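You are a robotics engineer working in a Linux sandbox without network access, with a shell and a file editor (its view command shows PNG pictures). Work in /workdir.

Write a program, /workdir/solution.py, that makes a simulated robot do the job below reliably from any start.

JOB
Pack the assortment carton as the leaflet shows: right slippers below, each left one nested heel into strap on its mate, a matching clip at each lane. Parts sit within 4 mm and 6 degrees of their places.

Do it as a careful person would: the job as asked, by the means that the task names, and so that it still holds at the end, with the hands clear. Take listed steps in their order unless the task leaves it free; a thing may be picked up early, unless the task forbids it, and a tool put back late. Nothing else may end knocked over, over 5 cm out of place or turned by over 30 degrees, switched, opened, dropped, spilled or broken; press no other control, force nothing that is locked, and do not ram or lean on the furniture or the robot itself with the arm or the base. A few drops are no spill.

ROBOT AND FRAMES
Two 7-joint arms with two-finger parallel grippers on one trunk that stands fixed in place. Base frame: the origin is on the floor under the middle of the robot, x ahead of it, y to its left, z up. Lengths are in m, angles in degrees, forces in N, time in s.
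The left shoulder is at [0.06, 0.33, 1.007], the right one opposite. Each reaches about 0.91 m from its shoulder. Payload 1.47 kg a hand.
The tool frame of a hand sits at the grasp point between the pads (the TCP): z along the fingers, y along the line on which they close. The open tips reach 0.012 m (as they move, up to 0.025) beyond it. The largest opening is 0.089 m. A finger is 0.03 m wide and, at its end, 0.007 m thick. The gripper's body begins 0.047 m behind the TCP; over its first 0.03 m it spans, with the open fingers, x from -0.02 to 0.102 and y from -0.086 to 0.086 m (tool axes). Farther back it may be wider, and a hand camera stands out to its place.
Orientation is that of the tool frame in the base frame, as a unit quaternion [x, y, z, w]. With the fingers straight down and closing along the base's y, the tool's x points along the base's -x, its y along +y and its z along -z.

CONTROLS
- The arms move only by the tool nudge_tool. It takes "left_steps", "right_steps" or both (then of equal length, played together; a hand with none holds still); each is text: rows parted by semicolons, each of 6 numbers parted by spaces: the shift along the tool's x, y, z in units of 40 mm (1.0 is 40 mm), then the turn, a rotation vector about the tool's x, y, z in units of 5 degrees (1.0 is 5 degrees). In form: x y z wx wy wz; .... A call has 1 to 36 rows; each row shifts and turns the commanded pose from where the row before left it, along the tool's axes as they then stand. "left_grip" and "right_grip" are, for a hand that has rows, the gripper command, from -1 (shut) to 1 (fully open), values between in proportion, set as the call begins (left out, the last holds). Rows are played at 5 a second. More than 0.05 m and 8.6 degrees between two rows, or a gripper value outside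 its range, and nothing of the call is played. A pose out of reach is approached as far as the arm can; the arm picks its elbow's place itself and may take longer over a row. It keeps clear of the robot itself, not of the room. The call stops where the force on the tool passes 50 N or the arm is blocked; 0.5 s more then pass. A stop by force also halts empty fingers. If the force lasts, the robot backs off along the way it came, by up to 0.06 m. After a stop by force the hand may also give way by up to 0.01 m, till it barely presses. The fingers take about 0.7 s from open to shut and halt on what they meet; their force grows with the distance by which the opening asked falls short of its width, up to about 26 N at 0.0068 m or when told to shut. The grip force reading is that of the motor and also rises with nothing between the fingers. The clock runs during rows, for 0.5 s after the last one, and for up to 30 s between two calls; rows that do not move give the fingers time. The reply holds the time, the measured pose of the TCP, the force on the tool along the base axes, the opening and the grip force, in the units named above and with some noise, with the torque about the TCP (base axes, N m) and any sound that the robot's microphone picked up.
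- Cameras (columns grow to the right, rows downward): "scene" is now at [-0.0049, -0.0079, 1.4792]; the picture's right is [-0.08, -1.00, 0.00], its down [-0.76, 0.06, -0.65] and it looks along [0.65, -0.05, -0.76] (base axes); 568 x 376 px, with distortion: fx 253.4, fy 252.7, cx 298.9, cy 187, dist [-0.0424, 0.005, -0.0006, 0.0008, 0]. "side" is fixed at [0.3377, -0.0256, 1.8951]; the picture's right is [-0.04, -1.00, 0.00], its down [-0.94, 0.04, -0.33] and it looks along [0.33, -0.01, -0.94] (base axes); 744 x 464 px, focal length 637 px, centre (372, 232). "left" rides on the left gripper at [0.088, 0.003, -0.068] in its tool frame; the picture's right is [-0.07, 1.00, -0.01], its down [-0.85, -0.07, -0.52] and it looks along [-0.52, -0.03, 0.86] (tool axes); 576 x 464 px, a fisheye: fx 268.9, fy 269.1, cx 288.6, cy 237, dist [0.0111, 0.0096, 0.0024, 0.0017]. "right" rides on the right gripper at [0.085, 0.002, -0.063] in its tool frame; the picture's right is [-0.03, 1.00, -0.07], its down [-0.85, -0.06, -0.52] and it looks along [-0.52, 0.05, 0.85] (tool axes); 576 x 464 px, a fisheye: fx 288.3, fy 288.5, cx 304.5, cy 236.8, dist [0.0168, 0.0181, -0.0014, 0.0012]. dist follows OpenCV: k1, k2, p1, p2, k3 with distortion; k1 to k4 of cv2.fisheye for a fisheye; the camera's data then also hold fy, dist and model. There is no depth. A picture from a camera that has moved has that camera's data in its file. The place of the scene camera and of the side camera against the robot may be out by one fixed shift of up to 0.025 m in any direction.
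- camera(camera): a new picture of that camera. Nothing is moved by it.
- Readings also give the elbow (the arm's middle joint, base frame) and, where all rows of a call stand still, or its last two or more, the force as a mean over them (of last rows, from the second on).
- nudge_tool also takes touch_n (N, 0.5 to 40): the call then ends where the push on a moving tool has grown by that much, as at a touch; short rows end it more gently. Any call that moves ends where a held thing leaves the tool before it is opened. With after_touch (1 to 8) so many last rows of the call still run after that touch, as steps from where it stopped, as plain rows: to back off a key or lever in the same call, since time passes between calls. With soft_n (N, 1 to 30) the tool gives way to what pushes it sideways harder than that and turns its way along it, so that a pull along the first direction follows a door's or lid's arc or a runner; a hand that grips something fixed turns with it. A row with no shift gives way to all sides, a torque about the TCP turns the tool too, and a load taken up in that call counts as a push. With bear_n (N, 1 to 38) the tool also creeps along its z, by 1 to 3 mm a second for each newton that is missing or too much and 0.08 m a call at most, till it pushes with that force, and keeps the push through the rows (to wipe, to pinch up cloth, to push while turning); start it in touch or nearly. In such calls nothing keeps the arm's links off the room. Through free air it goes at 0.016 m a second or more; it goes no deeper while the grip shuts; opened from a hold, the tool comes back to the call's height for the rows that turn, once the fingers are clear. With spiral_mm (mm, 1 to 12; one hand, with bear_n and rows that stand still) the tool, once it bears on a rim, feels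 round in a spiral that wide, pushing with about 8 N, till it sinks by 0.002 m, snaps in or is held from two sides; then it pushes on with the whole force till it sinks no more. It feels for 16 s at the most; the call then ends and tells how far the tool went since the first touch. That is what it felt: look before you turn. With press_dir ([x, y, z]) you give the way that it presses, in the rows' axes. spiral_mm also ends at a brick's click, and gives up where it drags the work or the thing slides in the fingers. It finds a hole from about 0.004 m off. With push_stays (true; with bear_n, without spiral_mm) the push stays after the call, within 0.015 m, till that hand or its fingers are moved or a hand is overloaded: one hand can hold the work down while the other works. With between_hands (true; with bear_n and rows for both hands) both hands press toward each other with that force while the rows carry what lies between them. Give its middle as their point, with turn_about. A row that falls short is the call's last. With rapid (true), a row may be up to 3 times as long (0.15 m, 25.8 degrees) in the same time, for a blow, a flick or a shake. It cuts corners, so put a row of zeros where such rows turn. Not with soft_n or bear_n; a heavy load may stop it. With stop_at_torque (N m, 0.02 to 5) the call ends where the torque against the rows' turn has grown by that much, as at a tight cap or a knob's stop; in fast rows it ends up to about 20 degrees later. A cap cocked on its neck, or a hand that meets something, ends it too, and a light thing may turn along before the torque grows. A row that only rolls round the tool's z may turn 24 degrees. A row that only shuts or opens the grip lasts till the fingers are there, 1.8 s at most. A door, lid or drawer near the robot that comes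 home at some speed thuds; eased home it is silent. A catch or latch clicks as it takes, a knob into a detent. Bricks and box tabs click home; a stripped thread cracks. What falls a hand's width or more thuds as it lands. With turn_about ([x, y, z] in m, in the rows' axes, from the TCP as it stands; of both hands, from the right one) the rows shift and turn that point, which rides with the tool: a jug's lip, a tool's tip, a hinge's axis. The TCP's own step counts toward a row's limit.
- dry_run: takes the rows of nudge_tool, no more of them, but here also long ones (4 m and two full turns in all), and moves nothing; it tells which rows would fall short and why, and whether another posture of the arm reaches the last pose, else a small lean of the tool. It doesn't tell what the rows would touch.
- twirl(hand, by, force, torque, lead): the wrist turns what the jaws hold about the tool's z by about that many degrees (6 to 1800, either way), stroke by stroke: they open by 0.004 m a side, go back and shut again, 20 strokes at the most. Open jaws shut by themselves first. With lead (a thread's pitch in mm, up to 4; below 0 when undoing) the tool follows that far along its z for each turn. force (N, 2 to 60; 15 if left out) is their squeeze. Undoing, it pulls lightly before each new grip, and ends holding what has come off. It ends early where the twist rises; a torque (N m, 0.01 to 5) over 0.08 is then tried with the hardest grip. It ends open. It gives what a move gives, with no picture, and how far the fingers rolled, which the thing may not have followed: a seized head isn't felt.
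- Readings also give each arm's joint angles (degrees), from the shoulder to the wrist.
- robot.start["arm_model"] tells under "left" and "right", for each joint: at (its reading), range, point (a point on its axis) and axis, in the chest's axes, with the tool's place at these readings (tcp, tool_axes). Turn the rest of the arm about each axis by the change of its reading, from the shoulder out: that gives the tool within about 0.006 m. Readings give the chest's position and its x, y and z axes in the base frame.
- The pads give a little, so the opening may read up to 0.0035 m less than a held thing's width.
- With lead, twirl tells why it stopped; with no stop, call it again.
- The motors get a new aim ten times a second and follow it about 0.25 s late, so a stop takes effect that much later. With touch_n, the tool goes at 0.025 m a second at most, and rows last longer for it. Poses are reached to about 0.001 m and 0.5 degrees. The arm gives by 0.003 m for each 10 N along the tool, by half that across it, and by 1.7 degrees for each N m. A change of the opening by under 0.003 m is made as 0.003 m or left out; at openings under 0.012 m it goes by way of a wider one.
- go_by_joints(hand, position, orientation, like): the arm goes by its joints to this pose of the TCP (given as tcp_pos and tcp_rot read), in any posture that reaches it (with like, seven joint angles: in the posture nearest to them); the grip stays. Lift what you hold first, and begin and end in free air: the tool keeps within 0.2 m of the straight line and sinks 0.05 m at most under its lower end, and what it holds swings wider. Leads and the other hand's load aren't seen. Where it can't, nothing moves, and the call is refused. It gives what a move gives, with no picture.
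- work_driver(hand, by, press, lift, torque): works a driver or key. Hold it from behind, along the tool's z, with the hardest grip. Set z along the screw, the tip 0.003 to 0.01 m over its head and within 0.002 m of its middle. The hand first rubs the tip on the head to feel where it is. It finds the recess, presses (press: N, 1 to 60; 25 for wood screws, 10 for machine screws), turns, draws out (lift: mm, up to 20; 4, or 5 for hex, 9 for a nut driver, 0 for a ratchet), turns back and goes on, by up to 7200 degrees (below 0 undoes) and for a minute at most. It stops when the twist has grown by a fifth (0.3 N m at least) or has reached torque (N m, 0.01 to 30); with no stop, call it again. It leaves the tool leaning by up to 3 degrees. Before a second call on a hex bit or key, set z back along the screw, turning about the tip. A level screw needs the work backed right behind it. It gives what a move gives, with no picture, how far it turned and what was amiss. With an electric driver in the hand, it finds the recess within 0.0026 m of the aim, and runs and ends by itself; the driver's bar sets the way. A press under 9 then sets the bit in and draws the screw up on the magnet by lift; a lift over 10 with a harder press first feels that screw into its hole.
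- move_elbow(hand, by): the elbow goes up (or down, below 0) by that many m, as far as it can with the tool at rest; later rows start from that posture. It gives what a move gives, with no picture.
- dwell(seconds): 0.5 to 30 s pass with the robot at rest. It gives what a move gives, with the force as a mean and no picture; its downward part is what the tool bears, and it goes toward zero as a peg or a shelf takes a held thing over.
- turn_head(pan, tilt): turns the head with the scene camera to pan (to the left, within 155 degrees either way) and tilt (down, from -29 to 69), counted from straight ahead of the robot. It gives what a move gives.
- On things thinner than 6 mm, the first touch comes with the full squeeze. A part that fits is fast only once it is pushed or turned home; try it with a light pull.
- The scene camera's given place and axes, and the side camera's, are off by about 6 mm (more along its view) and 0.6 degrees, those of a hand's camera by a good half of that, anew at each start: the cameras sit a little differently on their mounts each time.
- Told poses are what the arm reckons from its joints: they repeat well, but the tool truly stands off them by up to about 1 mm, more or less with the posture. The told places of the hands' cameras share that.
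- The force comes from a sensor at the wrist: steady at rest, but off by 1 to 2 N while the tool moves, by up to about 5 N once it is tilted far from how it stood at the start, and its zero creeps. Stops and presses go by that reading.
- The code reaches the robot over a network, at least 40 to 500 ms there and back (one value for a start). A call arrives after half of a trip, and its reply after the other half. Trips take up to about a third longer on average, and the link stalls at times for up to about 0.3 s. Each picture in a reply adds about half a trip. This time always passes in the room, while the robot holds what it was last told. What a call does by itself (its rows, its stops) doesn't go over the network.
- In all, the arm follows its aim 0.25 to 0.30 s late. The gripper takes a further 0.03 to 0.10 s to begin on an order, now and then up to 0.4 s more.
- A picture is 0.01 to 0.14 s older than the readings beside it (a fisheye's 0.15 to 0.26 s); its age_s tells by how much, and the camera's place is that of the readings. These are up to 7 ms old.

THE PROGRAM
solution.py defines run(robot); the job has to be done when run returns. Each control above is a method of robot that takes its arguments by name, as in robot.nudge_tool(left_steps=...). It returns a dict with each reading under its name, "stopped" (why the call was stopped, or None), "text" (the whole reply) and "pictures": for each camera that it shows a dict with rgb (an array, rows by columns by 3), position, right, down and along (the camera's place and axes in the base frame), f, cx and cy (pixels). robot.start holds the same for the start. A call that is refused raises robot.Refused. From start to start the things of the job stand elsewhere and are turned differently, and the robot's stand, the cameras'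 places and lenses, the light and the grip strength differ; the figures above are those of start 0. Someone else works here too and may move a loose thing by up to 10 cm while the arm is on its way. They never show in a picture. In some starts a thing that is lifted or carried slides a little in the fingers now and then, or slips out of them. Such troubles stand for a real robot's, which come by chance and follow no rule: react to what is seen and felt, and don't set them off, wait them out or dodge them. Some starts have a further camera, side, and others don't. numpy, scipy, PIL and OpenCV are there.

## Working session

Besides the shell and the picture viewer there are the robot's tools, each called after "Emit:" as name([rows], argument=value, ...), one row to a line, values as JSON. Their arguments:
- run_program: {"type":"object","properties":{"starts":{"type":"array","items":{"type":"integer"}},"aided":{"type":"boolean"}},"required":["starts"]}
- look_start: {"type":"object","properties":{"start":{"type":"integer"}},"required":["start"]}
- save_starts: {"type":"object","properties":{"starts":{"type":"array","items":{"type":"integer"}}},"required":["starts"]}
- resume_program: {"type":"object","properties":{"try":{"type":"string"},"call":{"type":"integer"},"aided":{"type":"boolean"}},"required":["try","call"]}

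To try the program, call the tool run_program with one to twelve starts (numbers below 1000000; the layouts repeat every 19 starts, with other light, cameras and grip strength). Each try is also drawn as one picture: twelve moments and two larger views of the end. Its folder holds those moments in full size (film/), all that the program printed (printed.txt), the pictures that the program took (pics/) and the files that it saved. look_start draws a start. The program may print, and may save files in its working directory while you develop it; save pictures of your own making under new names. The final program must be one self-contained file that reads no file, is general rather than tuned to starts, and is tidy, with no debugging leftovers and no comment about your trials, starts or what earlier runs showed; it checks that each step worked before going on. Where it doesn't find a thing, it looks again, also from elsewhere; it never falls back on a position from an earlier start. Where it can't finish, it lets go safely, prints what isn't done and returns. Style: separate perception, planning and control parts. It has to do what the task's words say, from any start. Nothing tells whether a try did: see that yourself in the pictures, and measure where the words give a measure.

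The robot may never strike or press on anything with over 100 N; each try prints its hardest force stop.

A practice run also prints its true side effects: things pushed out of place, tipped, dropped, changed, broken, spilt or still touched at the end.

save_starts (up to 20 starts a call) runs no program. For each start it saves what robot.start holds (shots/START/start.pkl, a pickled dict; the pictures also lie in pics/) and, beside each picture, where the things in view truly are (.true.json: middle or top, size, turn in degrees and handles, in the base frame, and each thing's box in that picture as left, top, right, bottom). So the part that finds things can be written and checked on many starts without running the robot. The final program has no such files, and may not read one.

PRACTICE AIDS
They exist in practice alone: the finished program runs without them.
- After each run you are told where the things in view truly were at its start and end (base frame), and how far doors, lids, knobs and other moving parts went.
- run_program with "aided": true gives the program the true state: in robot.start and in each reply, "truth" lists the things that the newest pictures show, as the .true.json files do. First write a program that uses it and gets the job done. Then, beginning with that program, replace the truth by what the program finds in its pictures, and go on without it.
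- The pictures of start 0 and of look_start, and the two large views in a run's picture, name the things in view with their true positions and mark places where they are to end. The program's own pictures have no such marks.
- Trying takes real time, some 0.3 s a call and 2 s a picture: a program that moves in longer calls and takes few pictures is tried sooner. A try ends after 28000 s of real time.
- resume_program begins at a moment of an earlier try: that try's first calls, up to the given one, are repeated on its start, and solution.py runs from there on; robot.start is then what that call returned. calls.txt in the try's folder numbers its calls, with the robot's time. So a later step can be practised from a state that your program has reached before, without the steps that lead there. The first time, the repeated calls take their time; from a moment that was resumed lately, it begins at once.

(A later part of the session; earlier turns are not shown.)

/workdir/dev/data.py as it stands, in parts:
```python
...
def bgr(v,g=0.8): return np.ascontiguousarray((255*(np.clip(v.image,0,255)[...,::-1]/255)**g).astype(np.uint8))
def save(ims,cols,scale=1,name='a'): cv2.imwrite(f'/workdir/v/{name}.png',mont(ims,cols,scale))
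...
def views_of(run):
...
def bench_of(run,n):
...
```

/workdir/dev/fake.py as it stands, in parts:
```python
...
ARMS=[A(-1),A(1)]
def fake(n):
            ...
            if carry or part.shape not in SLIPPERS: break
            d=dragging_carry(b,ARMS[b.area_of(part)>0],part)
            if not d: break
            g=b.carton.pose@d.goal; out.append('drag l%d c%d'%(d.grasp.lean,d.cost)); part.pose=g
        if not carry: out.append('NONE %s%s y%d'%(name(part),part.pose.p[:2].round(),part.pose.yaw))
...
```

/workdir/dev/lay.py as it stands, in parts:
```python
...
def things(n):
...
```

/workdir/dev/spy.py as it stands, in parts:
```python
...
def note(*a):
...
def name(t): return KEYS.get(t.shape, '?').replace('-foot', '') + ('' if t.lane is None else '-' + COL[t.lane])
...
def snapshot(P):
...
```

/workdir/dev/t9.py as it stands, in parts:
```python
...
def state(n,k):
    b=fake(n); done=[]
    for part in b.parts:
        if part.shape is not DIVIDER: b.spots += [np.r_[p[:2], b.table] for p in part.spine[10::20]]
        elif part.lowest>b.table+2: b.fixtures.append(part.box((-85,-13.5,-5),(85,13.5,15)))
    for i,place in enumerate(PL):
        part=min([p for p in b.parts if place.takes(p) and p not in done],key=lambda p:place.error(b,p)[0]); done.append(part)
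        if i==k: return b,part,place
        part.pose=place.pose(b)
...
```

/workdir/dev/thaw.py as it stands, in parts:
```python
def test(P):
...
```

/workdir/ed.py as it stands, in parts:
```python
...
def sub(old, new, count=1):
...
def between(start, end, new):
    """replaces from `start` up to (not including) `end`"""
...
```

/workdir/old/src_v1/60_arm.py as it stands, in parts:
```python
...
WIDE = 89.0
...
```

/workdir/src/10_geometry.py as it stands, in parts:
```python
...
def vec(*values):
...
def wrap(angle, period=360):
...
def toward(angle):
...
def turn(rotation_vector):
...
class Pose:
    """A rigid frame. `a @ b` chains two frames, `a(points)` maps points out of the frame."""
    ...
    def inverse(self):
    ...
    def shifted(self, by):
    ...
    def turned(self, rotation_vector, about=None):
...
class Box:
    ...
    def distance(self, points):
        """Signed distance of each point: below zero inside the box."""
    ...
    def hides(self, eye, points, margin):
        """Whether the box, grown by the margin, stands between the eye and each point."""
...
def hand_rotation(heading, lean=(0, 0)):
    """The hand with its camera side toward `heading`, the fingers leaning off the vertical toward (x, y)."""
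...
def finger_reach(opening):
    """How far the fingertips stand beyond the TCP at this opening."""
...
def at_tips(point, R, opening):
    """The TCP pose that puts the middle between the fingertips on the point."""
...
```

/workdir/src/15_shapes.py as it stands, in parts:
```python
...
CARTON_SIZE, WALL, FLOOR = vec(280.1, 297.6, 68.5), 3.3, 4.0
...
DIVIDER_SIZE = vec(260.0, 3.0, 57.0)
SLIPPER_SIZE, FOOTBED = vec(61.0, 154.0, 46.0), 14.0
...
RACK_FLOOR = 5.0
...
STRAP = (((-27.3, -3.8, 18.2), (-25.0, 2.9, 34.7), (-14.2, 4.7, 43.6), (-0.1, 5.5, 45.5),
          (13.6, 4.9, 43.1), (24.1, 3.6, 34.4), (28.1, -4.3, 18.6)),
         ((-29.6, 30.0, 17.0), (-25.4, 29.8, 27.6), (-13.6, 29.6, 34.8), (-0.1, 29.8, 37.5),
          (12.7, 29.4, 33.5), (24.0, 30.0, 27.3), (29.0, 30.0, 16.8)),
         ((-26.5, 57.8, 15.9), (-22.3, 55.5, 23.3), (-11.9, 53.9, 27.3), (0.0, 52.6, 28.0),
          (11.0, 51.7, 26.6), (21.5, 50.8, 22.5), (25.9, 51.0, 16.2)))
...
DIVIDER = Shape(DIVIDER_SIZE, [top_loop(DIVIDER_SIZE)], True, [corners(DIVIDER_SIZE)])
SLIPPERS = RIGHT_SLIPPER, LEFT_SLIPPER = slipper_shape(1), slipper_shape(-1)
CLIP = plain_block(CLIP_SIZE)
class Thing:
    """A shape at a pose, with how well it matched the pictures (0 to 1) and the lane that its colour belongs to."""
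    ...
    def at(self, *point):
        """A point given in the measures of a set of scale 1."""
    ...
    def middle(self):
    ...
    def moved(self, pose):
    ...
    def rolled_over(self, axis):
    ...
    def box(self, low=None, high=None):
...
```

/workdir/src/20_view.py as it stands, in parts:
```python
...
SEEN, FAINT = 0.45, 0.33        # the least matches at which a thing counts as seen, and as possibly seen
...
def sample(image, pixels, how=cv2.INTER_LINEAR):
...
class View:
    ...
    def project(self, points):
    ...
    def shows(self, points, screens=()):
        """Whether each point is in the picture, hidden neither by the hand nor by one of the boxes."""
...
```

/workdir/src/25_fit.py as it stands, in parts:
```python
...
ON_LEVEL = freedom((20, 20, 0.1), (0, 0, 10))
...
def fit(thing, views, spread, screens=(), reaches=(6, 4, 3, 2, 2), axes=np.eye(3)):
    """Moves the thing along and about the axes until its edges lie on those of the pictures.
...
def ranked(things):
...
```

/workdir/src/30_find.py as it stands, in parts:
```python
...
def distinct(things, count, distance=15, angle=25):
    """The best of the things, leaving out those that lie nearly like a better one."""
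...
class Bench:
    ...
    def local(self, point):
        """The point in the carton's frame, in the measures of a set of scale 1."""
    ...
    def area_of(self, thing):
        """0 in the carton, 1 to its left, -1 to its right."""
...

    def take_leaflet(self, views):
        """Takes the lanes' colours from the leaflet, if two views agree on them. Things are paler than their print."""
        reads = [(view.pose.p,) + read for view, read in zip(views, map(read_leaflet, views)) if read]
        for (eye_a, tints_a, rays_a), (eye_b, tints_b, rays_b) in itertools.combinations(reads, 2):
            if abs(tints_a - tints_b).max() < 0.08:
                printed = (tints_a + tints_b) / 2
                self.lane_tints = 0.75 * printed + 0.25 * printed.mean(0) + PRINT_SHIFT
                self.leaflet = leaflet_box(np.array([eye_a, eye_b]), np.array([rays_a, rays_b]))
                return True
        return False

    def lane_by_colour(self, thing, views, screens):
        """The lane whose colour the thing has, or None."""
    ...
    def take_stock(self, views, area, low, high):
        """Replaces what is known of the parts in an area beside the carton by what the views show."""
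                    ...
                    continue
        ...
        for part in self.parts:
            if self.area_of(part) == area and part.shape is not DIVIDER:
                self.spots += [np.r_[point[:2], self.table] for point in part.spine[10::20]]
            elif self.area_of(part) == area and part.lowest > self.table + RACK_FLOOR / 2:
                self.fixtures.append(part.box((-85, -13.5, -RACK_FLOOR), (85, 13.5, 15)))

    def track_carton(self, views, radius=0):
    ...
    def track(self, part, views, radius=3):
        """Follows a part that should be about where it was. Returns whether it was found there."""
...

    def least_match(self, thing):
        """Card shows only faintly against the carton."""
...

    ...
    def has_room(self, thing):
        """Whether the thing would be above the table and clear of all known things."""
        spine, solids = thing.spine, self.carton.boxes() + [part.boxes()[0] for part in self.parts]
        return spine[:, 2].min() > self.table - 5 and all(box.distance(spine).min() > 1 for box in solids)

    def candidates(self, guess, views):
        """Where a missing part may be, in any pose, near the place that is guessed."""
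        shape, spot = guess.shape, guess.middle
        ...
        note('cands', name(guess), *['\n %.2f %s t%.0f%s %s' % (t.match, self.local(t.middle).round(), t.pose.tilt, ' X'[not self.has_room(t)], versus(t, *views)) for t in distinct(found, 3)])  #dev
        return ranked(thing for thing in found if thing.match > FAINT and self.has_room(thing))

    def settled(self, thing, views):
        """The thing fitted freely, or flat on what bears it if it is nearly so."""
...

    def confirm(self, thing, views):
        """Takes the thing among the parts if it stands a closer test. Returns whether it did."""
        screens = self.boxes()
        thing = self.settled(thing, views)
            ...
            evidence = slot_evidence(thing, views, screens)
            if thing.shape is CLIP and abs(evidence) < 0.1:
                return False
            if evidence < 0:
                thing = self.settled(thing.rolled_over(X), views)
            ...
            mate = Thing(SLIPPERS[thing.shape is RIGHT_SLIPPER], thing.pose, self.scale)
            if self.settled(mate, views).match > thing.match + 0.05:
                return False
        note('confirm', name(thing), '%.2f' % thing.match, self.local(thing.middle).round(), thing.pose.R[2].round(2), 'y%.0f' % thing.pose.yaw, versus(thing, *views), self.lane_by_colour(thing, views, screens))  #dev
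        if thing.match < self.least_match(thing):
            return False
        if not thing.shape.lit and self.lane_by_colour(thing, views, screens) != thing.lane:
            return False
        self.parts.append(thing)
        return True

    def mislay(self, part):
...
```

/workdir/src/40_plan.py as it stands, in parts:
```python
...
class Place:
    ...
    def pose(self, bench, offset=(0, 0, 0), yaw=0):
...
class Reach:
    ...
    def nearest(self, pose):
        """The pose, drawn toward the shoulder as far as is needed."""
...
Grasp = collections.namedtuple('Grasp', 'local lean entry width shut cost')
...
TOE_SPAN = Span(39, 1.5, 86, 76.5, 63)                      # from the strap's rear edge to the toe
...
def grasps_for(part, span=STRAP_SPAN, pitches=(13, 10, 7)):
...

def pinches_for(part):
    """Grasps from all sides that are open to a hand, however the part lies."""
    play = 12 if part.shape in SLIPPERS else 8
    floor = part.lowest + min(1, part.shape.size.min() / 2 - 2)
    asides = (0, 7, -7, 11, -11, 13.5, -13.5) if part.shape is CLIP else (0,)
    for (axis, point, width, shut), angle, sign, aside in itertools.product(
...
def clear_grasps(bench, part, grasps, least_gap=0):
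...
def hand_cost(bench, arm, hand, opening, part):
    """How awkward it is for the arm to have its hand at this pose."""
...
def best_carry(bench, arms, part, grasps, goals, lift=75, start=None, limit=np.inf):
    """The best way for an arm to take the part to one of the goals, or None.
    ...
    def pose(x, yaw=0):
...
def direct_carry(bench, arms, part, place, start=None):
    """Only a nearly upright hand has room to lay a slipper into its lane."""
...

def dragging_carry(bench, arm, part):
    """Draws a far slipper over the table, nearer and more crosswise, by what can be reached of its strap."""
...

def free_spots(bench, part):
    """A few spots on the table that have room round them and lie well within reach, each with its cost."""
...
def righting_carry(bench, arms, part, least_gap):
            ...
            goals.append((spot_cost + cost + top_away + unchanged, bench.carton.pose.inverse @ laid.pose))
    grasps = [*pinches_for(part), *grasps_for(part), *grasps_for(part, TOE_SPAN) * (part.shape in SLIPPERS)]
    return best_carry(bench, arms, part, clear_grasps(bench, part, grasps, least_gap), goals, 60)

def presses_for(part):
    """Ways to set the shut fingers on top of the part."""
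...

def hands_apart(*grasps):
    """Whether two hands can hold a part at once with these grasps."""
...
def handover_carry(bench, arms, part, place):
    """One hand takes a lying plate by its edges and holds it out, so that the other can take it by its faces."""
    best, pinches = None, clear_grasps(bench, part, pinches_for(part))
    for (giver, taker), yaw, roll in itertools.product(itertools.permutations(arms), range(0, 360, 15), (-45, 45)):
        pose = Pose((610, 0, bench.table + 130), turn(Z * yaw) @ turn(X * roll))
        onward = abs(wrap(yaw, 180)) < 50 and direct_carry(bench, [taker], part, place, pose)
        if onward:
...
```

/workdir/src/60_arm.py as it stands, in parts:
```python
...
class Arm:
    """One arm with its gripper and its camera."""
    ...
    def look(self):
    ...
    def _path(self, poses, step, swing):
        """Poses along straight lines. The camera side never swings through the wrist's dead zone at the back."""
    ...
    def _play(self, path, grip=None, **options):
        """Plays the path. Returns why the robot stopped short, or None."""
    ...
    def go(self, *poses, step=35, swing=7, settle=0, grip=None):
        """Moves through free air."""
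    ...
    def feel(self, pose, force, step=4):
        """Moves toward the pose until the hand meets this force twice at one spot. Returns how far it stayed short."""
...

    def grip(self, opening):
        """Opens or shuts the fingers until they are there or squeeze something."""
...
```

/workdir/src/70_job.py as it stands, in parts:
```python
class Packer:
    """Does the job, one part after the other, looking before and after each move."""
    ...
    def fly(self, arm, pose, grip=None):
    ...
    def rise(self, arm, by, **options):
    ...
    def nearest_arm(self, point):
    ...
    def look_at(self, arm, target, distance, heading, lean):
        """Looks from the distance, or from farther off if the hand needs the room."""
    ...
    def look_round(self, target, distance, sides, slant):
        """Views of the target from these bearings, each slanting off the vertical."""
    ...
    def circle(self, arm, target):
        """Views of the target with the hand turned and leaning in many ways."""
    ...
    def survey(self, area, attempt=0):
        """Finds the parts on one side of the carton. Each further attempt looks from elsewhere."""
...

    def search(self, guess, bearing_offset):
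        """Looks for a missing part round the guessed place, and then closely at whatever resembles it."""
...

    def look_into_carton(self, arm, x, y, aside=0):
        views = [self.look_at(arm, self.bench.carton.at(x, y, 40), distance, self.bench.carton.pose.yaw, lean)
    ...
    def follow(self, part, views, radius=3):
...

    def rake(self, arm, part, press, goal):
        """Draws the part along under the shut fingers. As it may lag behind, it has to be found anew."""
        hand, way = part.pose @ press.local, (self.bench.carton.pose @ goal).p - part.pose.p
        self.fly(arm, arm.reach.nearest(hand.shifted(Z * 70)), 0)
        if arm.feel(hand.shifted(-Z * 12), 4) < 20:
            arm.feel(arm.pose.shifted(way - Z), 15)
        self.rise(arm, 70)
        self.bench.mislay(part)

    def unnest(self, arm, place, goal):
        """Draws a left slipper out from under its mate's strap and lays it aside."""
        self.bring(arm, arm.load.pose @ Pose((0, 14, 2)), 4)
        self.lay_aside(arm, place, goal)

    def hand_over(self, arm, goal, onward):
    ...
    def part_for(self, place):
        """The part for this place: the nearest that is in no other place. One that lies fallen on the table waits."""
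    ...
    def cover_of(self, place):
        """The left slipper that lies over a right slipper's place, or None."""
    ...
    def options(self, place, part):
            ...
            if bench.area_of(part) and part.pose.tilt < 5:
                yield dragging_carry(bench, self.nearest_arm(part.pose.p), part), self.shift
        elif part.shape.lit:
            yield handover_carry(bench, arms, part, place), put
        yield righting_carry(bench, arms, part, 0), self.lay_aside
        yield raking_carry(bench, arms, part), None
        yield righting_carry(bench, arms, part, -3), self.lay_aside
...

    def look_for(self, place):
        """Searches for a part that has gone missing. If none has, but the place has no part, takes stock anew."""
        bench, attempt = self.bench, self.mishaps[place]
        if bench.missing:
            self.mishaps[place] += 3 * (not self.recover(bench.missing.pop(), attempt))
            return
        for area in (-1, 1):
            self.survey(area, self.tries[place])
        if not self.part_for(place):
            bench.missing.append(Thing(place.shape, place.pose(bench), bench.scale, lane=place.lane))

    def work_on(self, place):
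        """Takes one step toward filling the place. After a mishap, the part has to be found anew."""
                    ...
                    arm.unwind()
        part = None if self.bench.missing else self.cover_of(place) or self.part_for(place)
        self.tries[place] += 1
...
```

```bash
cd /workdir && sed -n '/^def slot_evidence/,/^def tints_of/p' src/30_find.py && cat > /tmp/t.py <<'E'
import sys; sys.path.insert(0,'/workdir/dev')
from data import *
run='027_start114'; V=views_of(run); b=bench_of(run,231); ims=[]
t=[p for p in b.parts if p.shape is DIVIDER and p.pose.tilt>45][0]
for n in sorted(k for k in V if k<=231)[-4:]:
    v=V[n]
    for x,z in itertools.product((-130,130),(0,57)):
        k=8; q=v.project(t.at(x,0,z)); im=cv2.resize(cv2.getRectSubPix(bgr(v),(30,30),tuple(np.round(q)+.5)),None,fx=k,fy=k,interpolation=cv2.INTER_CUBIC)
        for dx,dz in ((0,0),(5,0),(0,5)):
            p=(v.project(t.at(x-np.sign(x)*dx,1.5*np.sign(t.pose.R[2,1]),z+(dz if z==0 else -dz)))-np.round(q)-.5+15)*k; cv2.circle(im,tuple(p.astype(int)),2,(0,0,255),-1)
        ims.append(im)
save(ims,4,1.0)
b=bench_of('027_start113',1155); print(b.leaflet.distance(b.carton.at(253,-140,48)),b.leaflet.pose.inverse(b.carton.at(253,-140,48)))
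E
python /tmp/t.py
```

```text
def slot_evidence(thing, views, screens):
    """Above zero if a clip's slot or an end piece's grooves show dark where they should, below zero if it is rolled
    over."""
    votes, weights = [0.0], [0.05]
    for view, side in itertools.product(views, (-1, 1)):
        if thing.shape is CLIP:
            face, beside, probes = X, 15 * Z, [(side * CLIP_SIZE[0] / 2, 0, z + 2.5) for z in range(6)]
        else:
            face, beside = Y, 12 * X
            probes = [(k * LANE_PITCH, side * END_PIECE_SIZE[1] / 2, z) for k in (-1, 0, 1) for z in range(8, 40, 5)]
        points = thing.pose(np.array([probes, probes + beside]) * thing.scale)
        shown, facing = view.shows(points, screens).all(0), side * face @ unit(thing.pose.inverse(view.pose.p))
        if facing > 0.3 and shown.sum() > 3:
            slot, plain = np.log(sample(view.image, view.project(points[:, shown])).mean((1, 2)) + 4)
            votes.append(plain - slot if thing.shape is CLIP else side * (slot + 0.12 - plain))
            weights.append(facing)
    note('  votes', *['%.2f' % v for v in votes[1:]])  #dev
    return np.average(votes, weights=weights)


def tints_of(thing, views, screens=()):
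-4.104271177401927 [ 10.2 -11.   -2.1]
```

View /workdir/v/a.png

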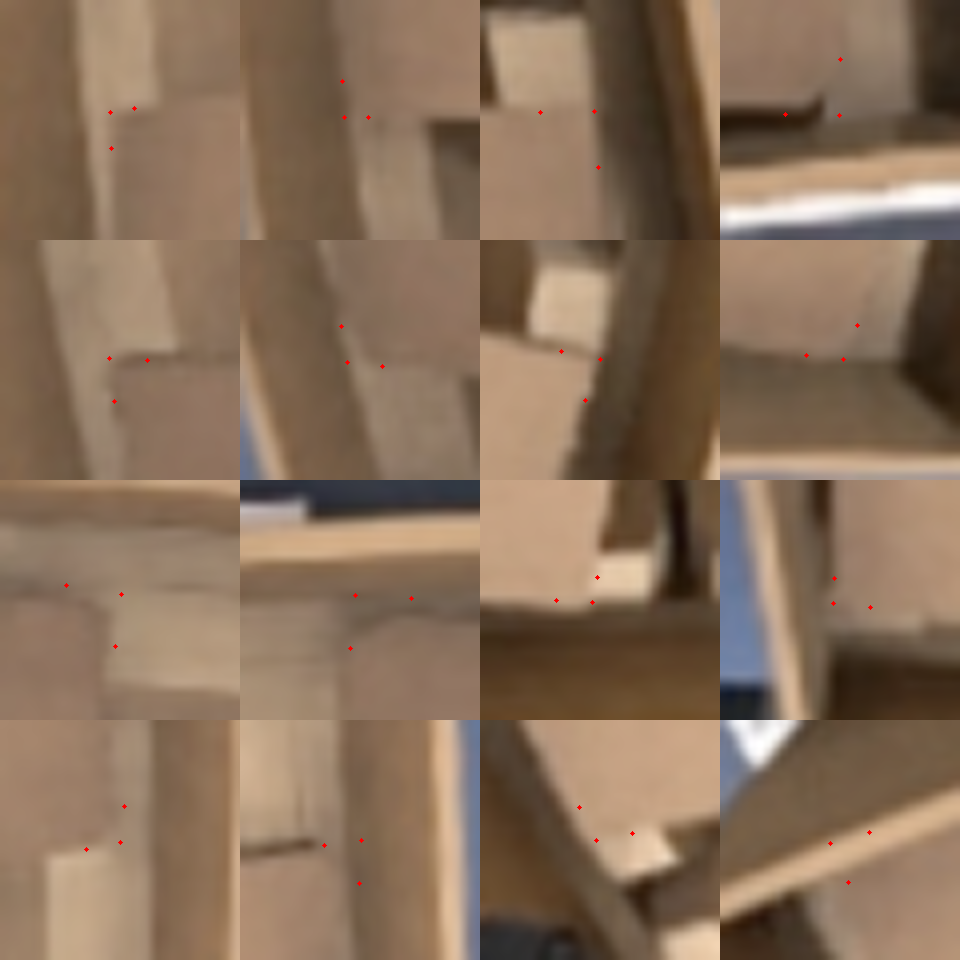

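```bash
cd /workdir && cat ed.py && cat > /tmp/e.py <<'E'
import sys; sys.path.insert(0,'/workdir'); from ed import *
F='src/30_find.py'
sub(F,'''def tints_of(thing, views, screens=()):''','''def chamfer_evidence(divider, view, screens):
    """Above zero if a close view of a divider's end shows the lower corner cut off, below zero if the upper one."""
    divider, _ = fit(divider, [view], ON_LEVEL, screens)
    end, face, _ = np.sign(divider.pose.inverse(view.pose.p))
    evidence = 0
    for level, inward in ((0, 1), (1, -1)):
        corner = DIVIDER_SIZE * (end / 2, face / 2, level)
        points = np.array([divider.at(*corner + depth * vec(-end, 0, inward)) for depth in (0.7, 3.5, -1)])
        tip, inside, outside = sample(view.image, view.project(points))
        vote = np.linalg.norm(tip - inside) - np.linalg.norm(tip - outside)
        note('  chamfer', level, '%.1f' % (inward * vote), view.shows(points, screens).all())  #dev
        evidence += inward * vote * view.shows(points, screens).all()
    return evidence


def tints_of(thing, views, screens=()):''')
sub(F,'''            if self.area_of(part) == area and part.shape is not DIVIDER:
                self.spots += [np.r_[point[:2], self.table] for point in part.spine[10::20]]
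            elif self.area_of(part) == area and part.lowest > self.table + RACK_FLOOR / 2:
                self.fixtures.append(part.box((-85, -13.5, -RACK_FLOOR), (85, 13.5, 15)))
''','''            if self.area_of(part) == area:
                self.spots += [np.r_[point[:2], self.table] for point in part.spine[10::20]]
                if part.shape is DIVIDER and part.lowest > self.table + RACK_FLOOR / 2:
                    self.fixtures.append(part.box((-85, -13.5, -RACK_FLOOR), (85, 13.5, 15)))
''')
sub(F,'''    def least_match(self, thing):''','''    def review(self, fallen, views):
        """Follows the parts on the table that a fallen part may have struck."""
        for part in self.parts[:]:
            if self.area_of(part) and part.box().distance(fallen.spine).min() < 60 and not self.track(part, views):
                self.mislay(part)

    def least_match(self, thing):''')
sub(F,'''        """Whether the thing would be above the table and clear of all known things."""
        spine, solids = thing.spine, self.carton.boxes() + [part.boxes()[0] for part in self.parts]
        return spine[:, 2].min() > self.table - 5 and all(box.distance(spine).min() > 1 for box in solids)
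''','''        """Whether the thing would be above the table and in front of the leaflet, and is none of the known things."""
        spine, solids = thing.spine, self.carton.boxes() + [part.boxes()[0] for part in self.parts]
        return (spine[:, 2].min() > self.table - 5 and not self.leaflet.hides(self.carton.at(0, 0, 300), thing.middle, 8)
                and all(box.distance(spine).min() > 1 for box in solids)
                and all(part.box().distance(spine).max() > 5 for part in self.parts if part.shape is thing.shape))
''')
sub(F,'''        return ranked(thing for thing in found if thing.match > FAINT and self.has_room(thing))
''','''        return ranked(thing for thing in found if thing.match > FAINT and self.has_room(thing)
                      and np.linalg.norm((thing.middle - spot)[:2]) < radius)
''')
sub(F,'''    def candidates(self, guess, views):
        """Where a missing part may be, in any pose, near the place that is guessed."""''','''    def candidates(self, guess, views, radius):
        """Where a missing part may be, in any pose, within the radius of the place that is guessed."""''')
sub(F,'''        """Takes the thing among the parts if it stands a closer test. Returns whether it did."""
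''','''        """The thing as it is seen to lie, or None if it doesn't stand this closer test."""
''')
sub(F,'''            if thing.shape is CLIP and abs(evidence) < 0.1:
                return False
''','''            if thing.shape is CLIP and abs(evidence) < 0.1:
                return None
''')
sub(F,'''thing.match + 0.05:
                return False
''','''thing.match + 0.05:
                return None
''')
sub(F,'''        if thing.match < self.least_match(thing):
            return False
        if not thing.shape.lit and self.lane_by_colour(thing, views, screens) != thing.lane:
            return False
        self.parts.append(thing)
        return True
''','''        coloured = thing.shape.lit or self.lane_by_colour(thing, views, screens) == thing.lane
        return thing if coloured and thing.match > self.least_match(thing) + 0.15 * (thing.shape is CLIP) else None
''')
sub(F,'def confirm(self','def confirmed(self')

F='src/40_plan.py'
sub(F,'''def pinches_for(part):
    """Grasps from all sides that are open to a hand, however the part lies."""
    play = 12 if part.shape in SLIPPERS else 8
    floor = part.lowest + min(1, part.shape.size.min() / 2 - 2)
''','''def pinches_for(bench, part):
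    """Grasps from all sides that are open to a hand, however the part lies."""
    play = 12 if part.shape in SLIPPERS else 8
    floor = bench.table + FLOOR * (bench.area_of(part) == 0) + min(1, part.shape.size.min() / 2 - 1.4)
''')
between(F,'def dragging_carry(','def free_spots(','')
sub(F,'''[*pinches_for(part), *grasps_for(part)''','''[*pinches_for(bench, part), *grasps_for(part)''')
between(F,'def presses_for(part):','def hands_apart(','''def presses_at(part, point):
    """Ways to set a corner of the shut fingers on this point of the part."""
    for heading, lean in itertools.product(range(-90, 91, 15), (0, 20, 35, 45, 55, 62)):
        R = turn(Z * heading) @ hand_rotation(0, (lean, 0))
        hand = at_tips(point + Z + R[:, 0] * 15 * (lean > 0), R, 0)
        yield Grasp(part.pose.inverse @ hand, lean, 0, 0, 0, lean / 2 + abs(heading) / 10)


def drawn(part, point, shift, steps=4):
    """The poses that a part goes through when a point of it is drawn along: it swings in behind that point."""
    for step in range(steps):
        pivot = point + shift * step / steps
        lever = (pivot - part.middle) * (1, 1, 0)
        swing = np.cross(lever, shift / steps) / (lever @ lever + (0.3 * part.shape.size.max()) ** 2)
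        part = part.moved(part.pose.turned(np.degrees(swing), pivot).shifted(shift / steps))
        yield part


def awkwardness(bench, arms, part, grasps, pose):
    """The mean cost of the first few grasps that would be open with the part at this pose."""
    costs = (grasp.cost + hand_cost(bench, arm, pose @ grasp.local, grasp.entry, part)
             for grasp in grasps for arm in arms)
    return np.mean([*itertools.islice((cost for cost in costs if cost < 120), 4), 300, 300, 300, 300][:4])


def raking_carry(bench, arms, part, grasps):
    """Shut fingers press on a part that is hemmed in or far off, and draw it to where these grasps are open."""
    boxes, grasps, best = bench.boxes(part) + bench.fixtures, sorted(grasps, key=lambda grasp: grasp.cost), None

    def gaps(thing):
        return np.minimum([box.distance(thing.spine).min() for box in boxes], np.median(part.shape.size) / 2)
    for inner in part.spine[::15] if part.shape is not CLIP else [part.middle]:
        plumb, goals = inner + np.outer(np.arange(40, -1, -1), Z), []
        point = plumb[np.argmin(np.maximum(0, np.min([box.distance(plumb) for box in part.boxes()], axis=0)))]
        for length, way in itertools.product((15, 35, 60), range(0, 360, 30)):
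            stages = list(drawn(part, point, length * toward(way)))
            crowding, end = np.max(gaps(part) - np.min([gaps(stage) for stage in stages], axis=0)), stages[-1]
            if crowding < 20 and (not bench.area_of(part) or bench.on_table(end.middle)):
                cost = (awkwardness(bench, arms, part, grasps, end.pose) + 4 * crowding + 3 * (point - inner)[2]
                        + abs(bench.local(end.middle)[0] + 20) / 2 + length / 10)
                goals.append((cost, bench.carton.pose.inverse @ part.pose.shifted(length * toward(way))))
        best = best_carry(bench, arms, part, list(presses_at(part, point)), goals, 0,
                          limit=best.cost if best else np.inf) or best
    return best


''')
sub(F,'clear_grasps(bench, part, pinches_for(part))','clear_grasps(bench, part, pinches_for(bench, part))')
sub(F,'''    """One hand takes a lying plate by its edges and holds it out, so that the other can take it by its faces."""''',
'''    """One hand takes a lying plate by its edges and holds out its top to the other, which takes it by its faces."""''')
sub(F,'''        onward = abs(wrap(yaw, 180)) < 50 and direct_carry(''','''        onward = pose.R[1, 2] * taker.sign > 0.45 and direct_carry(''')
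sub('src/30_find.py','''    def take_leaflet(self, views):''','''    def on_table(self, point):
        """Whether the table is known to go on under this point."""
        return np.linalg.norm((self.spots - point)[:, :2], axis=1).min() < 100 and self.local(point)[0] > -165

    def take_leaflet(self, views):''')

F='src/70_job.py'
between(F,'    def search(self, guess, bearing_offset):','    def look_into_carton(','''    def foot_down(self, divider):
        """A lying divider, with its foot on the side where close looks at its ends show the corners cut off."""
        arm, evidence = self.nearest_arm(divider.middle), 0
        for end in (-1, 1):
            target = divider.at(end * (DIVIDER_SIZE[0] / 2 - 10), 0, DIVIDER_SIZE[2] / 2)
            evidence += chamfer_evidence(divider, self.look_at(arm, target, 85, 0, (31, 0)), self.bench.boxes())
        return divider.rolled_over(X) if evidence < 0 else divider

    def search(self, guess, bearing_offset):
        """Looks for a missing part round the guessed place, then closely at what resembles it. Returns it, or None."""
        bench = self.bench
        guess = guess.moved(guess.pose.shifted(Z * min(0, bench.table + 66 - guess.middle[2])))
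        views = self.look_round(np.r_[guess.middle[:2], bench.table + 20], 290, vec(0, 120, 240) + bearing_offset, 20)
        bench.review(guess, views)
        for likely in distinct(bench.candidates(guess, views, 190), 3, 50, 180):
            sides = likely.pose.yaw + vec(0, 90, 180, 270)
            closer = self.look_round(likely.middle, 150 + 0.3 * guess.shape.size.max(), sides, 30)
            for thing in distinct(bench.candidates(likely, closer, 90), 3):
                if part := bench.confirmed(thing, closer):
                    return self.foot_down(part) if part.shape is DIVIDER and part.pose.tilt > 50 else part
        return None

    def recover(self, part, attempt):
        """Searches for a missing part where it was last known to be, and from there on over the whole table."""
        grid = [part.moved(Pose(self.bench.carton.at(x, y, 0))) for x in (-95, 95) for y in range(-475, 476, 190)]
        grid.sort(key=lambda guess: np.linalg.norm(guess.middle - part.middle))
        found = next(filter(None, (self.search(guess, 40 * attempt) for guess in [part] + grid)), None)
        self.bench.missing.remove(part)
        self.bench.parts += [found] if found else []
        return found

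''')
between(F,'    def rake(self','    def unnest(','''    def rake(self, arm, part, press, goal):
        """Draws the part along under the shut fingers. As it may lag or swing, it has to be found anew."""
        self.fly(arm, arm.reach.nearest((part.pose @ press.local).shifted(Z * 110)), WIDE)
        self.follow(part, [arm.look()])
        hand, way = part.pose @ press.local, (self.bench.carton.pose @ goal).p - part.pose.p
        arm.go(arm.reach.nearest(hand.shifted(Z * 65)), grip=0, settle=3)
        if arm.feel(hand.shifted(-Z * 12), 3) < 20:
            arm.wipe(way, 4)
        else:
            self.bench.blocked.append(hand)
        self.rise(arm, 70)
        self.bench.mislay(part)

''')
sub(F,'''                yield dragging_carry(bench, self.nearest_arm(part.pose.p), part), self.shift
''','''                yield raking_carry(bench, arms, part, grasps_for(part) + grasps_for(part, TOE_SPAN)), None
''')
sub(F,'yield raking_carry(bench, arms, part), None','yield raking_carry(bench, arms, part, [*pinches_for(bench, part), *grasps_for(part)]), None')
between(F,'    def look_for(self, place):','    def work_on(','''    def look_for(self, place):
        """Searches for a part that has gone missing. If none has, but the place has no part, takes stock anew."""
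        bench, attempt = self.bench, self.mishaps[place]
        if lost := next(filter(place.takes, bench.missing), None):
            self.mishaps[place] += 3 * (not self.recover(lost, attempt))
            return
        for area in (-1, 1):
            self.survey(area, self.tries[place])
        if not self.part_for(place):
            bench.missing.append(Thing(place.shape, place.pose(bench), bench.scale, lane=place.lane))

''')
sub(F,"part = None if self.bench.missing else self.cover_of(place) or self.part_for(place)","part = None if any(map(place.takes, self.bench.missing)) else self.cover_of(place) or self.part_for(place)")
sub('src/60_arm.py','''    def grip(self, opening):''','''    def wipe(self, way, force):
        """Moves along the way while it bears down with this force."""
        self._play([self.pose] * 3 + self._path((self.pose.shifted(way),), 4, 3), bear_n=force,
                   press_dir=(-self.pose.R[2]).tolist(), touch_n=force + 12)

    def grip(self, opening):''')
E
python /tmp/e.py; grep -n "bench.missing\|self.missing" src/*.py
```

```text
import glob
FILES = lambda: sorted(glob.glob('/workdir/src/*.py')) + ['/workdir/dev/spy.py', '/workdir/dev/thaw.py']
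def sub(old, new, count=1):
    hits = [p for p in FILES() if old in open(p).read()]; n = sum(open(p).read().count(old) for p in hits)
    if not n or count and n != count: print('!! FAILED sub', n, repr(old[:90])); return
    for p in hits: s = open(p).read(); open(p, 'w').write(s.replace(old, new))
def between(start, end, new):
    """replaces from `start` up to (not including) `end`"""
    hits = [p for p in FILES() if start in open(p).read()]; s = open(hits[0]).read() if hits else ''
    if len(hits) != 1 or s.count(start) != 1 or end and end not in s[s.index(start) + len(start):]:
        print('!! FAILED between', hits, repr(start[:90])); open('/tmp/failed_%d.txt' % len(new), 'w').write(new); print('   saved /tmp/failed_%d.txt' % len(new)); return
    a = s.index(start); b = s.index(end, a + len(start)) if end else len(s)
    open(hits[0], 'w').write(s[:a] + new + s[b:])
!! FAILED sub 0 'src/30_find.py'
!! FAILED sub 0 'src/30_find.py'
!! FAILED sub 0 'src/30_find.py'
!! FAILED sub 0 'src/30_find.py'
!! FAILED sub 0 'src/30_find.py'
!! FAILED sub 0 'src/30_find.py'
!! FAILED sub 0 'src/30_find.py'
!! FAILED sub 0 'src/30_find.py'
!! FAILED sub 0 'src/30_find.py'
!! FAILED sub 0 'src/30_find.py'
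!! FAILED sub 0 'src/30_find.py'
!! FAILED sub 0 'src/40_plan.py'
src/30_find.py:210:        self.missing = []  # parts that have to be found anew, each where it was last known to be
src/30_find.py:362:            self.missing.append(part)
src/70_job.py:520:        if bench.missing:
src/70_job.py:521:            self.mishaps[place] += 3 * (not self.recover(bench.missing.pop(), attempt))
src/70_job.py:526:            bench.missing.append(Thing(place.shape, place.pose(bench), bench.scale, lane=place.lane))
src/70_job.py:535:        part = None if self.bench.missing else self.cover_of(place) or self.part_for(place)Traceback (most recent call last):
  File "/tmp/e.py", line 85, in <module>
    between(F,'def dragging_carry(','def free_spots(','')
    ~~~~~~~^^^^^^^^^^^^^^^^^^^^^^^^^^^^^^^^^^^^^^^^^^^^^^
TypeError: between() takes 3 positional arguments but 4 were given
```

```bash
cd /workdir && diff -rq src old/src_v3; sed -i "s/sub(F,/sub(/; s/between(F,/between(/; s/sub('src[^']*',/sub(/" /tmp/e.py && python /tmp/e.py && ./build dev && python - <<'E'
import re
s=open('/workdir/dev/fake.py').read()
s=s.replace("    return b\n","""    for part in b.parts:
        b.spots += [np.r_[p[:2], b.table] for p in part.spine[10::20]]
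        if part.shape is DIVIDER and part.lowest>b.table+2: b.fixtures.append(part.box((-85,-13.5,-5),(85,13.5,15)))
    return b
""")
s=s.replace("d=dragging_carry(b,ARMS[b.area_of(part)>0],part)","t0=time.time(); d=raking_carry(b,ARMS,part,grasps_for(part)+grasps_for(part,TOE_SPAN))")
s=s.replace("g=b.carton.pose@d.goal; out.append('drag l%d c%d'%(d.grasp.lean,d.cost)); part.pose=g","w=(b.carton.pose@d.goal).p-part.pose.p; pt=d.grasp.local(vec(-15*(d.grasp.lean>0),0,finger_reach(0))); g=list(drawn(part,part.pose(pt),w))[-1].pose; out.append('rake l%d c%d at %s by %s yaw %d>%d %.0fs'%(d.grasp.lean,d.cost,pt.round(),w[:2].round(),part.pose.yaw,g.yaw,time.time()-t0)); part.pose=g")
open('/workdir/dev/fake.py','w').write(s)
s=open('/workdir/dev/t9.py').read()
s=re.sub(r"    for part in b.parts:\n.*\n.*\n","",s,1)
open('/workdir/dev/t9.py','w').write(s)
E
cd dev && python fake.py 1 2 6 11 13 18
```

```text
2265 solution.py
1|0.983|rake l45 c171 at [-0. 61. 17.] by [-52.  30.] yaw -45>-9 2s|T30/60|T0/18
2|1.028|piece l0 c145|rake l45 c259 at [ 0.  0. 31.] by [-60.   0.] yaw -33>-33 2s|S45/92|T25/29
6|1.007|T30/50|rake l55 c186 at [-0. 62. 18.] by [-60.   0.] yaw -162>163 2s|T30/38|T20/23|T5/18
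11|0.972|T35/62|rake l45 c235 at [-0.  0. 30.] by [-60.   0.] yaw -35>-34 2s|T45/65|T10/17
13|1.041|T35/45|rake l55 c187 at [ 0. 64. 18.] by [-60.   0.] yaw -32>0 2s|T30/36|T10/23|T5/18
18|1.003|rake l55 c279 at [ 0. 31. 46.] by [-60.   0.] yaw -46>-18 2s|T35/49|S45/80<stdin>:12: DeprecationWarning: 'count' is passed as positional argument
```

```bash
cd /workdir && cat > /tmp/e.py <<'E'
import sys; sys.path.insert(0,'/workdir'); from ed import *
sub('''def presses_at(part, point):''','''def press_points(part):
    """Points on top of the part by which it can be drawn along."""
    if part.shape in SLIPPERS and part.pose.tilt < 30:
        return [part.at(0, y, FOOTBED) for y in (-50, -18, 62)] + [part.at(*STRAP[1][3])]
    plumbs = part.spine[np.s_[30:31] if part.shape is CLIP else np.s_[::15], None] + np.outer(range(40, -1, -1), Z)
    return [plumb[np.argmin(np.maximum(0, np.min([box.distance(plumb) for box in part.boxes()], axis=0)))]
            for plumb in plumbs]


def presses_at(part, point):''')
between("    for inner in part.spine[::15] if","        for length, way in itertools.product((15, 35, 60)","""    for point in press_points(part):
        goals = []
""")
sub("3 * (point - inner)[2]","3 * (point[2] - part.lowest)")
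E
python /tmp/e.py; (cd dev && python fake.py 1 2 6 11 13 18); cat > dev/ex10.py <<'E'
def test(P):
    b = P.bench; place = P.places[8]
    for k in range(5):
        note('==', k); snapshot(P); P.work_on(place)
        part = P.part_for(place)
        if part and not b.area_of(part): break
E
./resume runs/027_start113 339 dev/ex10.py
```

```text
1|0.983|rake l45 c187 at [-0. 61. 15.] by [-52.  30.] yaw -45>-9 2s|T30/60|T0/18
2|1.028|piece l0 c145|rake l55 c295 at [-0. 31. 40.] by [-52. -30.] yaw -33>-14 2s|S35/61|T25/29
6|1.007|T30/50|rake l55 c201 at [ 0. 62. 15.] by [-60.   0.] yaw -162>163 2s|T30/38|T20/23|T5/18
11|0.972|T35/62|rake l55 c273 at [-0. 29. 37.] by [-60.   0.] yaw -35>-4 2s|T30/49|T10/17
13|1.041|T35/45|rake l55 c202 at [-0. 65. 16.] by [-60.   0.] yaw -32>0 2s|T30/36|T10/23|T5/18
18|1.003|rake l55 c280 at [-0. 30. 39.] by [-60.   0.] yaw -46>-18 2s|T35/49|S45/80
2292 solution.py
```

Emit:
resume_program(try="027_start113", call=339, aided=true)

```text
start 113: the simulator could not run this start; take another
```

```bash
cd /workdir && ls runs | tail -3; cat build; cat > dev/ex10.py <<'E'
def pack(P):
    b = P.bench; arms = P.arms
    part = max((p for p in b.parts if p.shape is RIGHT_SLIPPER), key=lambda p: awkwardness(b, arms, p, sorted(grasps_for(p) + grasps_for(p, TOE_SPAN), key=lambda g: g.cost), p.pose))
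    for k in range(2):
        note('==', name(part), b.local(part.middle).round(), 'y%.0f' % part.pose.yaw); snapshot(P)
        G = sorted(grasps_for(part) + grasps_for(part, TOE_SPAN), key=lambda g: g.cost)
        d = raking_carry(b, arms, part, G); w = (b.carton.pose @ d.goal).p - part.pose.p
        pt = d.grasp.local(vec(-15 * (d.grasp.lean > 0), 0, finger_reach(0))); g = list(drawn(part, part.pose(pt), w))[-1]
        note('rake l%d c%d' % (d.grasp.lean, d.cost), pt.round(), w.round(), 'expect', b.local(g.middle).round(), 'y%.0f' % g.pose.yaw)
        P.rake(d.arm, part, d.grasp, d.goal); part = P.recover(part, 0)
        note('awk', awkwardness(b, arms, part, G, part.pose))
Packer.pack = pack
_wipe = Arm.wipe
def wipe(self, way, force):
    p = self.pose.p; note(' before', self.force); _wipe(self, way, force); note(' wiped', self.pose.p - p, self.force)
Arm.wipe = wipe
def verdict(P): pass
E
./build dev dev/ex10.py
```

```text
027_start113
027_start114
027_start115
#!/bin/bash
# ./build dev [extra files] | final
cd /workdir
if [ "$1" = final ]; then cat src/*.py | grep -v '#dev$' > solution.py; python dev/lint.py all; else cat src/*.py dev/spy.py $2 dev/guard.py > solution.py; python dev/lint.py; fi
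wc -l solution.py
2290 solution.py
```

Emit:
run_program(starts=[2,11,18,6], aided=true)

```text
start 2: the program ran to its end; ended at 315 s after 100 calls; force stops 0; side effects: none; picture: runs/029_start2/film.png
truly, at the start (base frame, m): slotted end piece middle [0.664, -0.294, 0.763], turned -6.0 degrees; slotted end piece middle [0.669, -0.353, 0.763], turned -6.0 degrees; card divider middle [0.734, 0.141, 0.774], turned 172.0 degrees; card divider middle [0.73, 0.114, 0.774], turned 172.0 degrees; card divider middle [0.711, 0.069, 0.769], turned 175.0 degrees; small pink right-foot slipper middle [0.507, -0.512, 0.763], turned -17.0 degrees; small pink left-foot slipper middle [0.774, 0.267, 0.763], turned -178.0 degrees; pink size clip middle [0.769, -0.398, 0.752], turned 11.0 degrees; small green right-foot slipper middle [0.706, -0.503, 0.763], turned 173.0 degrees; small green left-foot slipper middle [0.585, 0.276, 0.763], turned -14.0 degrees; green size clip middle [0.567, -0.396, 0.752], turned -20.0 degrees; small blue right-foot slipper middle [0.599, -0.505, 0.763], turned -179.0 degrees; small blue left-foot slipper middle [0.684, 0.285, 0.763], turned 171.0 degrees; blue size clip middle [0.619, -0.402, 0.752], turned -174.0 degrees; small white right-foot slipper middle [0.925, -0.391, 0.763], turned -33.0 degrees; small white left-foot slipper middle [0.88, 0.245, 0.763], turned 13.0 degrees
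truly, at the end (base frame, m): slotted end piece middle [0.664, -0.294, 0.763], turned -6.0 degrees; slotted end piece middle [0.665, -0.353, 0.763], turned -6.0 degrees; card divider middle [0.734, 0.141, 0.774], turned 172.0 degrees; card divider middle [0.73, 0.114, 0.774], turned 172.0 degrees; card divider middle [0.711, 0.069, 0.769], turned 175.0 degrees; small pink right-foot slipper middle [0.507, -0.512, 0.763], turned -17.0 degrees; small pink left-foot slipper middle [0.774, 0.267, 0.763], turned -178.0 degrees; pink size clip middle [0.769, -0.398, 0.752], turned 11.0 degrees; small green right-foot slipper middle [0.706, -0.503, 0.763], turned 173.0 degrees; small green left-foot slipper middle [0.585, 0.276, 0.763], turned -14.0 degrees; green size clip middle [0.567, -0.396, 0.752], turned -20.0 degrees; small blue right-foot slipper middle [0.599, -0.505, 0.763], turned -179.0 degrees; small blue left-foot slipper middle [0.684, 0.285, 0.763], turned 171.0 degrees; blue size clip middle [0.619, -0.402, 0.752], turned -174.0 degrees; small white right-foot slipper middle [0.817, -0.43, 0.763], turned -29.0 degrees; small white left-foot slipper middle [0.88, 0.245, 0.763], turned 13.0 degrees
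Not in place: far end piece, near end piece, right divider, middle divider, left divider, right slipper of lane 1, right slipper of lane 2, right slipper of lane 3, right slipper of lane 4, left slipper of lane 1, left slipper of lane 2, left slipper of lane 3, left slipper of lane 4, clip of lane 1, clip of lane 2, clip of lane 3, clip of lane 4.

start 11: the program ran to its end; ended at 321 s after 100 calls; force stops 0; side effects: none; picture: runs/029_start11/film.png
truly, at the start (base frame, m): slotted end piece middle [0.647, -0.258, 0.755], turned 2.0 degrees; slotted end piece middle [0.628, -0.315, 0.755], turned 8.0 degrees; card divider middle [0.714, 0.197, 0.76], turned -174.0 degrees; card divider middle [0.715, 0.151, 0.765], turned -174.0 degrees; card divider middle [0.731, 0.109, 0.76], turned -172.0 degrees; small pink right-foot slipper middle [0.582, 0.363, 0.755], turned 8.0 degrees; small pink left-foot slipper middle [0.773, -0.46, 0.755], turned -9.0 degrees; pink size clip middle [0.709, -0.402, 0.745], turned -13.0 degrees; small green right-foot slipper middle [0.883, 0.26, 0.755], turned -180.0 degrees; small green left-foot slipper middle [0.515, -0.452, 0.755], turned -8.0 degrees; green size clip middle [0.653, -0.395, 0.745], turned -12.0 degrees; small blue right-foot slipper middle [0.915, -0.463, 0.755], turned -35.0 degrees; small blue left-foot slipper middle [0.77, 0.28, 0.755], turned 172.0 degrees; blue size clip middle [0.838, -0.374, 0.745], turned 15.0 degrees; small white right-foot slipper middle [0.624, -0.497, 0.755], turned -6.0 degrees; small white left-foot slipper middle [0.667, 0.325, 0.755], turned -1.0 degrees
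truly, at the end (base frame, m): slotted end piece middle [0.647, -0.258, 0.755], turned 2.0 degrees; slotted end piece middle [0.628, -0.315, 0.755], turned 8.0 degrees; card divider middle [0.714, 0.197, 0.76], turned -174.0 degrees; card divider middle [0.715, 0.151, 0.765], turned -174.0 degrees; card divider middle [0.731, 0.109, 0.76], turned -172.0 degrees; small pink right-foot slipper middle [0.582, 0.363, 0.755], turned 8.0 degrees; small pink left-foot slipper middle [0.769, -0.459, 0.755], turned -20.0 degrees; pink size clip middle [0.709, -0.402, 0.745], turned -13.0 degrees; small green right-foot slipper middle [0.883, 0.26, 0.755], turned -180.0 degrees; small green left-foot slipper middle [0.515, -0.452, 0.755], turned -8.0 degrees; green size clip middle [0.653, -0.395, 0.745], turned -12.0 degrees; small blue right-foot slipper middle [0.812, -0.5, 0.755], turned -27.0 degrees; small blue left-foot slipper middle [0.77, 0.28, 0.755], turned 172.0 degrees; blue size clip middle [0.838, -0.374, 0.745], turned 15.0 degrees; small white right-foot slipper middle [0.624, -0.497, 0.755], turned -6.0 degrees; small white left-foot slipper middle [0.667, 0.325, 0.755], turned -1.0 degrees
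Not in place: far end piece, near end piece, right divider, middle divider, left divider, right slipper of lane 1, right slipper of lane 2, right slipper of lane 3, right slipper of lane 4, left slipper of lane 1, left slipper of lane 2, left slipper of lane 3, left slipper of lane 4, clip of lane 1, clip of lane 2, clip of lane 3, clip of lane 4.

start 18: the program ran to its end; ended at 332 s after 100 calls; force stops 0; side effects: none; picture: runs/029_start18/film.png
truly, at the start (base frame, m): slotted end piece middle [0.721, -0.26, 0.758], turned -2.0 degrees; slotted end piece middle [0.647, -0.308, 0.758], turned -6.0 degrees; card divider middle [0.72, 0.181, 0.769], turned 169.0 degrees; card divider middle [0.715, 0.155, 0.769], turned 169.0 degrees; card divider middle [0.71, 0.129, 0.769], turned 169.0 degrees; small pink right-foot slipper middle [0.705, -0.496, 0.758], turned -176.0 degrees; small pink left-foot slipper middle [0.621, -0.444, 0.758], turned 174.0 degrees; pink size clip middle [0.534, -0.227, 0.748], turned -179.0 degrees; small green right-foot slipper middle [0.579, 0.302, 0.758], turned 9.0 degrees; small green left-foot slipper middle [0.786, 0.289, 0.758], turned 155.0 degrees; green size clip middle [0.73, -0.366, 0.748], turned -9.0 degrees; small blue right-foot slipper middle [0.52, -0.498, 0.758], turned 10.0 degrees; small blue left-foot slipper middle [0.667, 0.304, 0.758], turned 168.0 degrees; blue size clip middle [0.562, -0.337, 0.748], turned 158.0 degrees; small white right-foot slipper middle [0.917, -0.412, 0.758], turned -46.0 degrees; small white left-foot slipper middle [0.92, 0.292, 0.758], turned -6.0 degrees
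truly, at the end (base frame, m): slotted end piece middle [0.721, -0.26, 0.758], turned -2.0 degrees; slotted end piece middle [0.647, -0.308, 0.758], turned -6.0 degrees; card divider middle [0.72, 0.181, 0.769], turned 169.0 degrees; card divider middle [0.715, 0.155, 0.769], turned 169.0 degrees; card divider middle [0.71, 0.129, 0.769], turned 169.0 degrees; small pink right-foot slipper middle [0.705, -0.496, 0.758], turned -176.0 degrees; small pink left-foot slipper middle [0.621, -0.444, 0.758], turned 174.0 degrees; pink size clip middle [0.534, -0.227, 0.748], turned -179.0 degrees; small green right-foot slipper middle [0.579, 0.302, 0.758], turned 9.0 degrees; small green left-foot slipper middle [0.786, 0.289, 0.758], turned 155.0 degrees; green size clip middle [0.73, -0.366, 0.748], turned -9.0 degrees; small blue right-foot slipper middle [0.52, -0.498, 0.758], turned 10.0 degrees; small blue left-foot slipper middle [0.667, 0.304, 0.758], turned 168.0 degrees; blue size clip middle [0.562, -0.337, 0.748], turned 158.0 degrees; small white right-foot slipper middle [0.814, -0.428, 0.758], turned -27.0 degrees; small white left-foot slipper middle [0.92, 0.292, 0.758], turned -6.0 degrees
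Not in place: far end piece, near end piece, right divider, middle divider, left divider, right slipper of lane 1, right slipper of lane 2, right slipper of lane 3, right slipper of lane 4, left slipper of lane 1, left slipper of lane 2, left slipper of lane 3, left slipper of lane 4, clip of lane 1, clip of lane 2, clip of lane 3, clip of lane 4.

start 6: the program ran to its end; ended at 325 s after 98 calls; force stops 0; side effects: none; picture: runs/029_start6/film.png
truly, at the start (base frame, m): slotted end piece middle [0.702, -0.337, 0.757], turned -12.0 degrees; slotted end piece middle [0.615, -0.368, 0.757], turned -14.0 degrees; card divider middle [0.729, 0.118, 0.767], turned 167.0 degrees; card divider middle [0.723, 0.091, 0.767], turned -13.0 degrees; card divider middle [0.717, 0.065, 0.767], turned 167.0 degrees; small pink right-foot slipper middle [0.601, 0.281, 0.757], turned -23.0 degrees; small pink left-foot slipper middle [0.714, -0.564, 0.757], turned -2.0 degrees; pink size clip middle [0.489, -0.305, 0.746], turned -15.0 degrees; small green right-foot slipper middle [0.808, -0.565, 0.757], turned -31.0 degrees; small green left-foot slipper middle [0.472, -0.55, 0.757], turned 172.0 degrees; green size clip middle [0.598, -0.45, 0.746], turned -19.0 degrees; small blue right-foot slipper middle [0.891, 0.192, 0.757], turned -162.0 degrees; small blue left-foot slipper middle [0.797, 0.231, 0.757], turned -9.0 degrees; blue size clip middle [0.699, -0.425, 0.746], turned -15.0 degrees; small white right-foot slipper middle [0.583, -0.552, 0.757], turned 12.0 degrees; small white left-foot slipper middle [0.701, 0.268, 0.757], turned -1.0 degrees
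truly, at the end (base frame, m): slotted end piece middle [0.702, -0.337, 0.757], turned -12.0 degrees; slotted end piece middle [0.615, -0.368, 0.757], turned -14.0 degrees; card divider middle [0.729, 0.118, 0.767], turned 167.0 degrees; card divider middle [0.723, 0.091, 0.767], turned -13.0 degrees; card divider middle [0.717, 0.065, 0.767], turned 167.0 degrees; small pink right-foot slipper middle [0.601, 0.281, 0.757], turned -23.0 degrees; small pink left-foot slipper middle [0.714, -0.564, 0.757], turned -2.0 degrees; pink size clip middle [0.489, -0.305, 0.746], turned -15.0 degrees; small green right-foot slipper middle [0.808, -0.565, 0.757], turned -31.0 degrees; small green left-foot slipper middle [0.472, -0.55, 0.757], turned 172.0 degrees; green size clip middle [0.598, -0.45, 0.746], turned -19.0 degrees; small blue right-foot slipper middle [0.871, 0.3, 0.757], turned -158.0 degrees; small blue left-foot slipper middle [0.797, 0.231, 0.757], turned -9.0 degrees; blue size clip middle [0.699, -0.425, 0.746], turned -15.0 degrees; small white right-foot slipper middle [0.583, -0.552, 0.757], turned 12.0 degrees; small white left-foot slipper middle [0.701, 0.268, 0.757], turned -1.0 degrees
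Not in place: far end piece, near end piece, right divider, middle divider, left divider, right slipper of lane 1, right slipper of lane 2, right slipper of lane 3, right slipper of lane 4, left slipper of lane 1, left slipper of lane 2, left slipper of lane 3, left slipper of lane 4, clip of lane 1, clip of lane 2, clip of lane 3, clip of lane 4.
```

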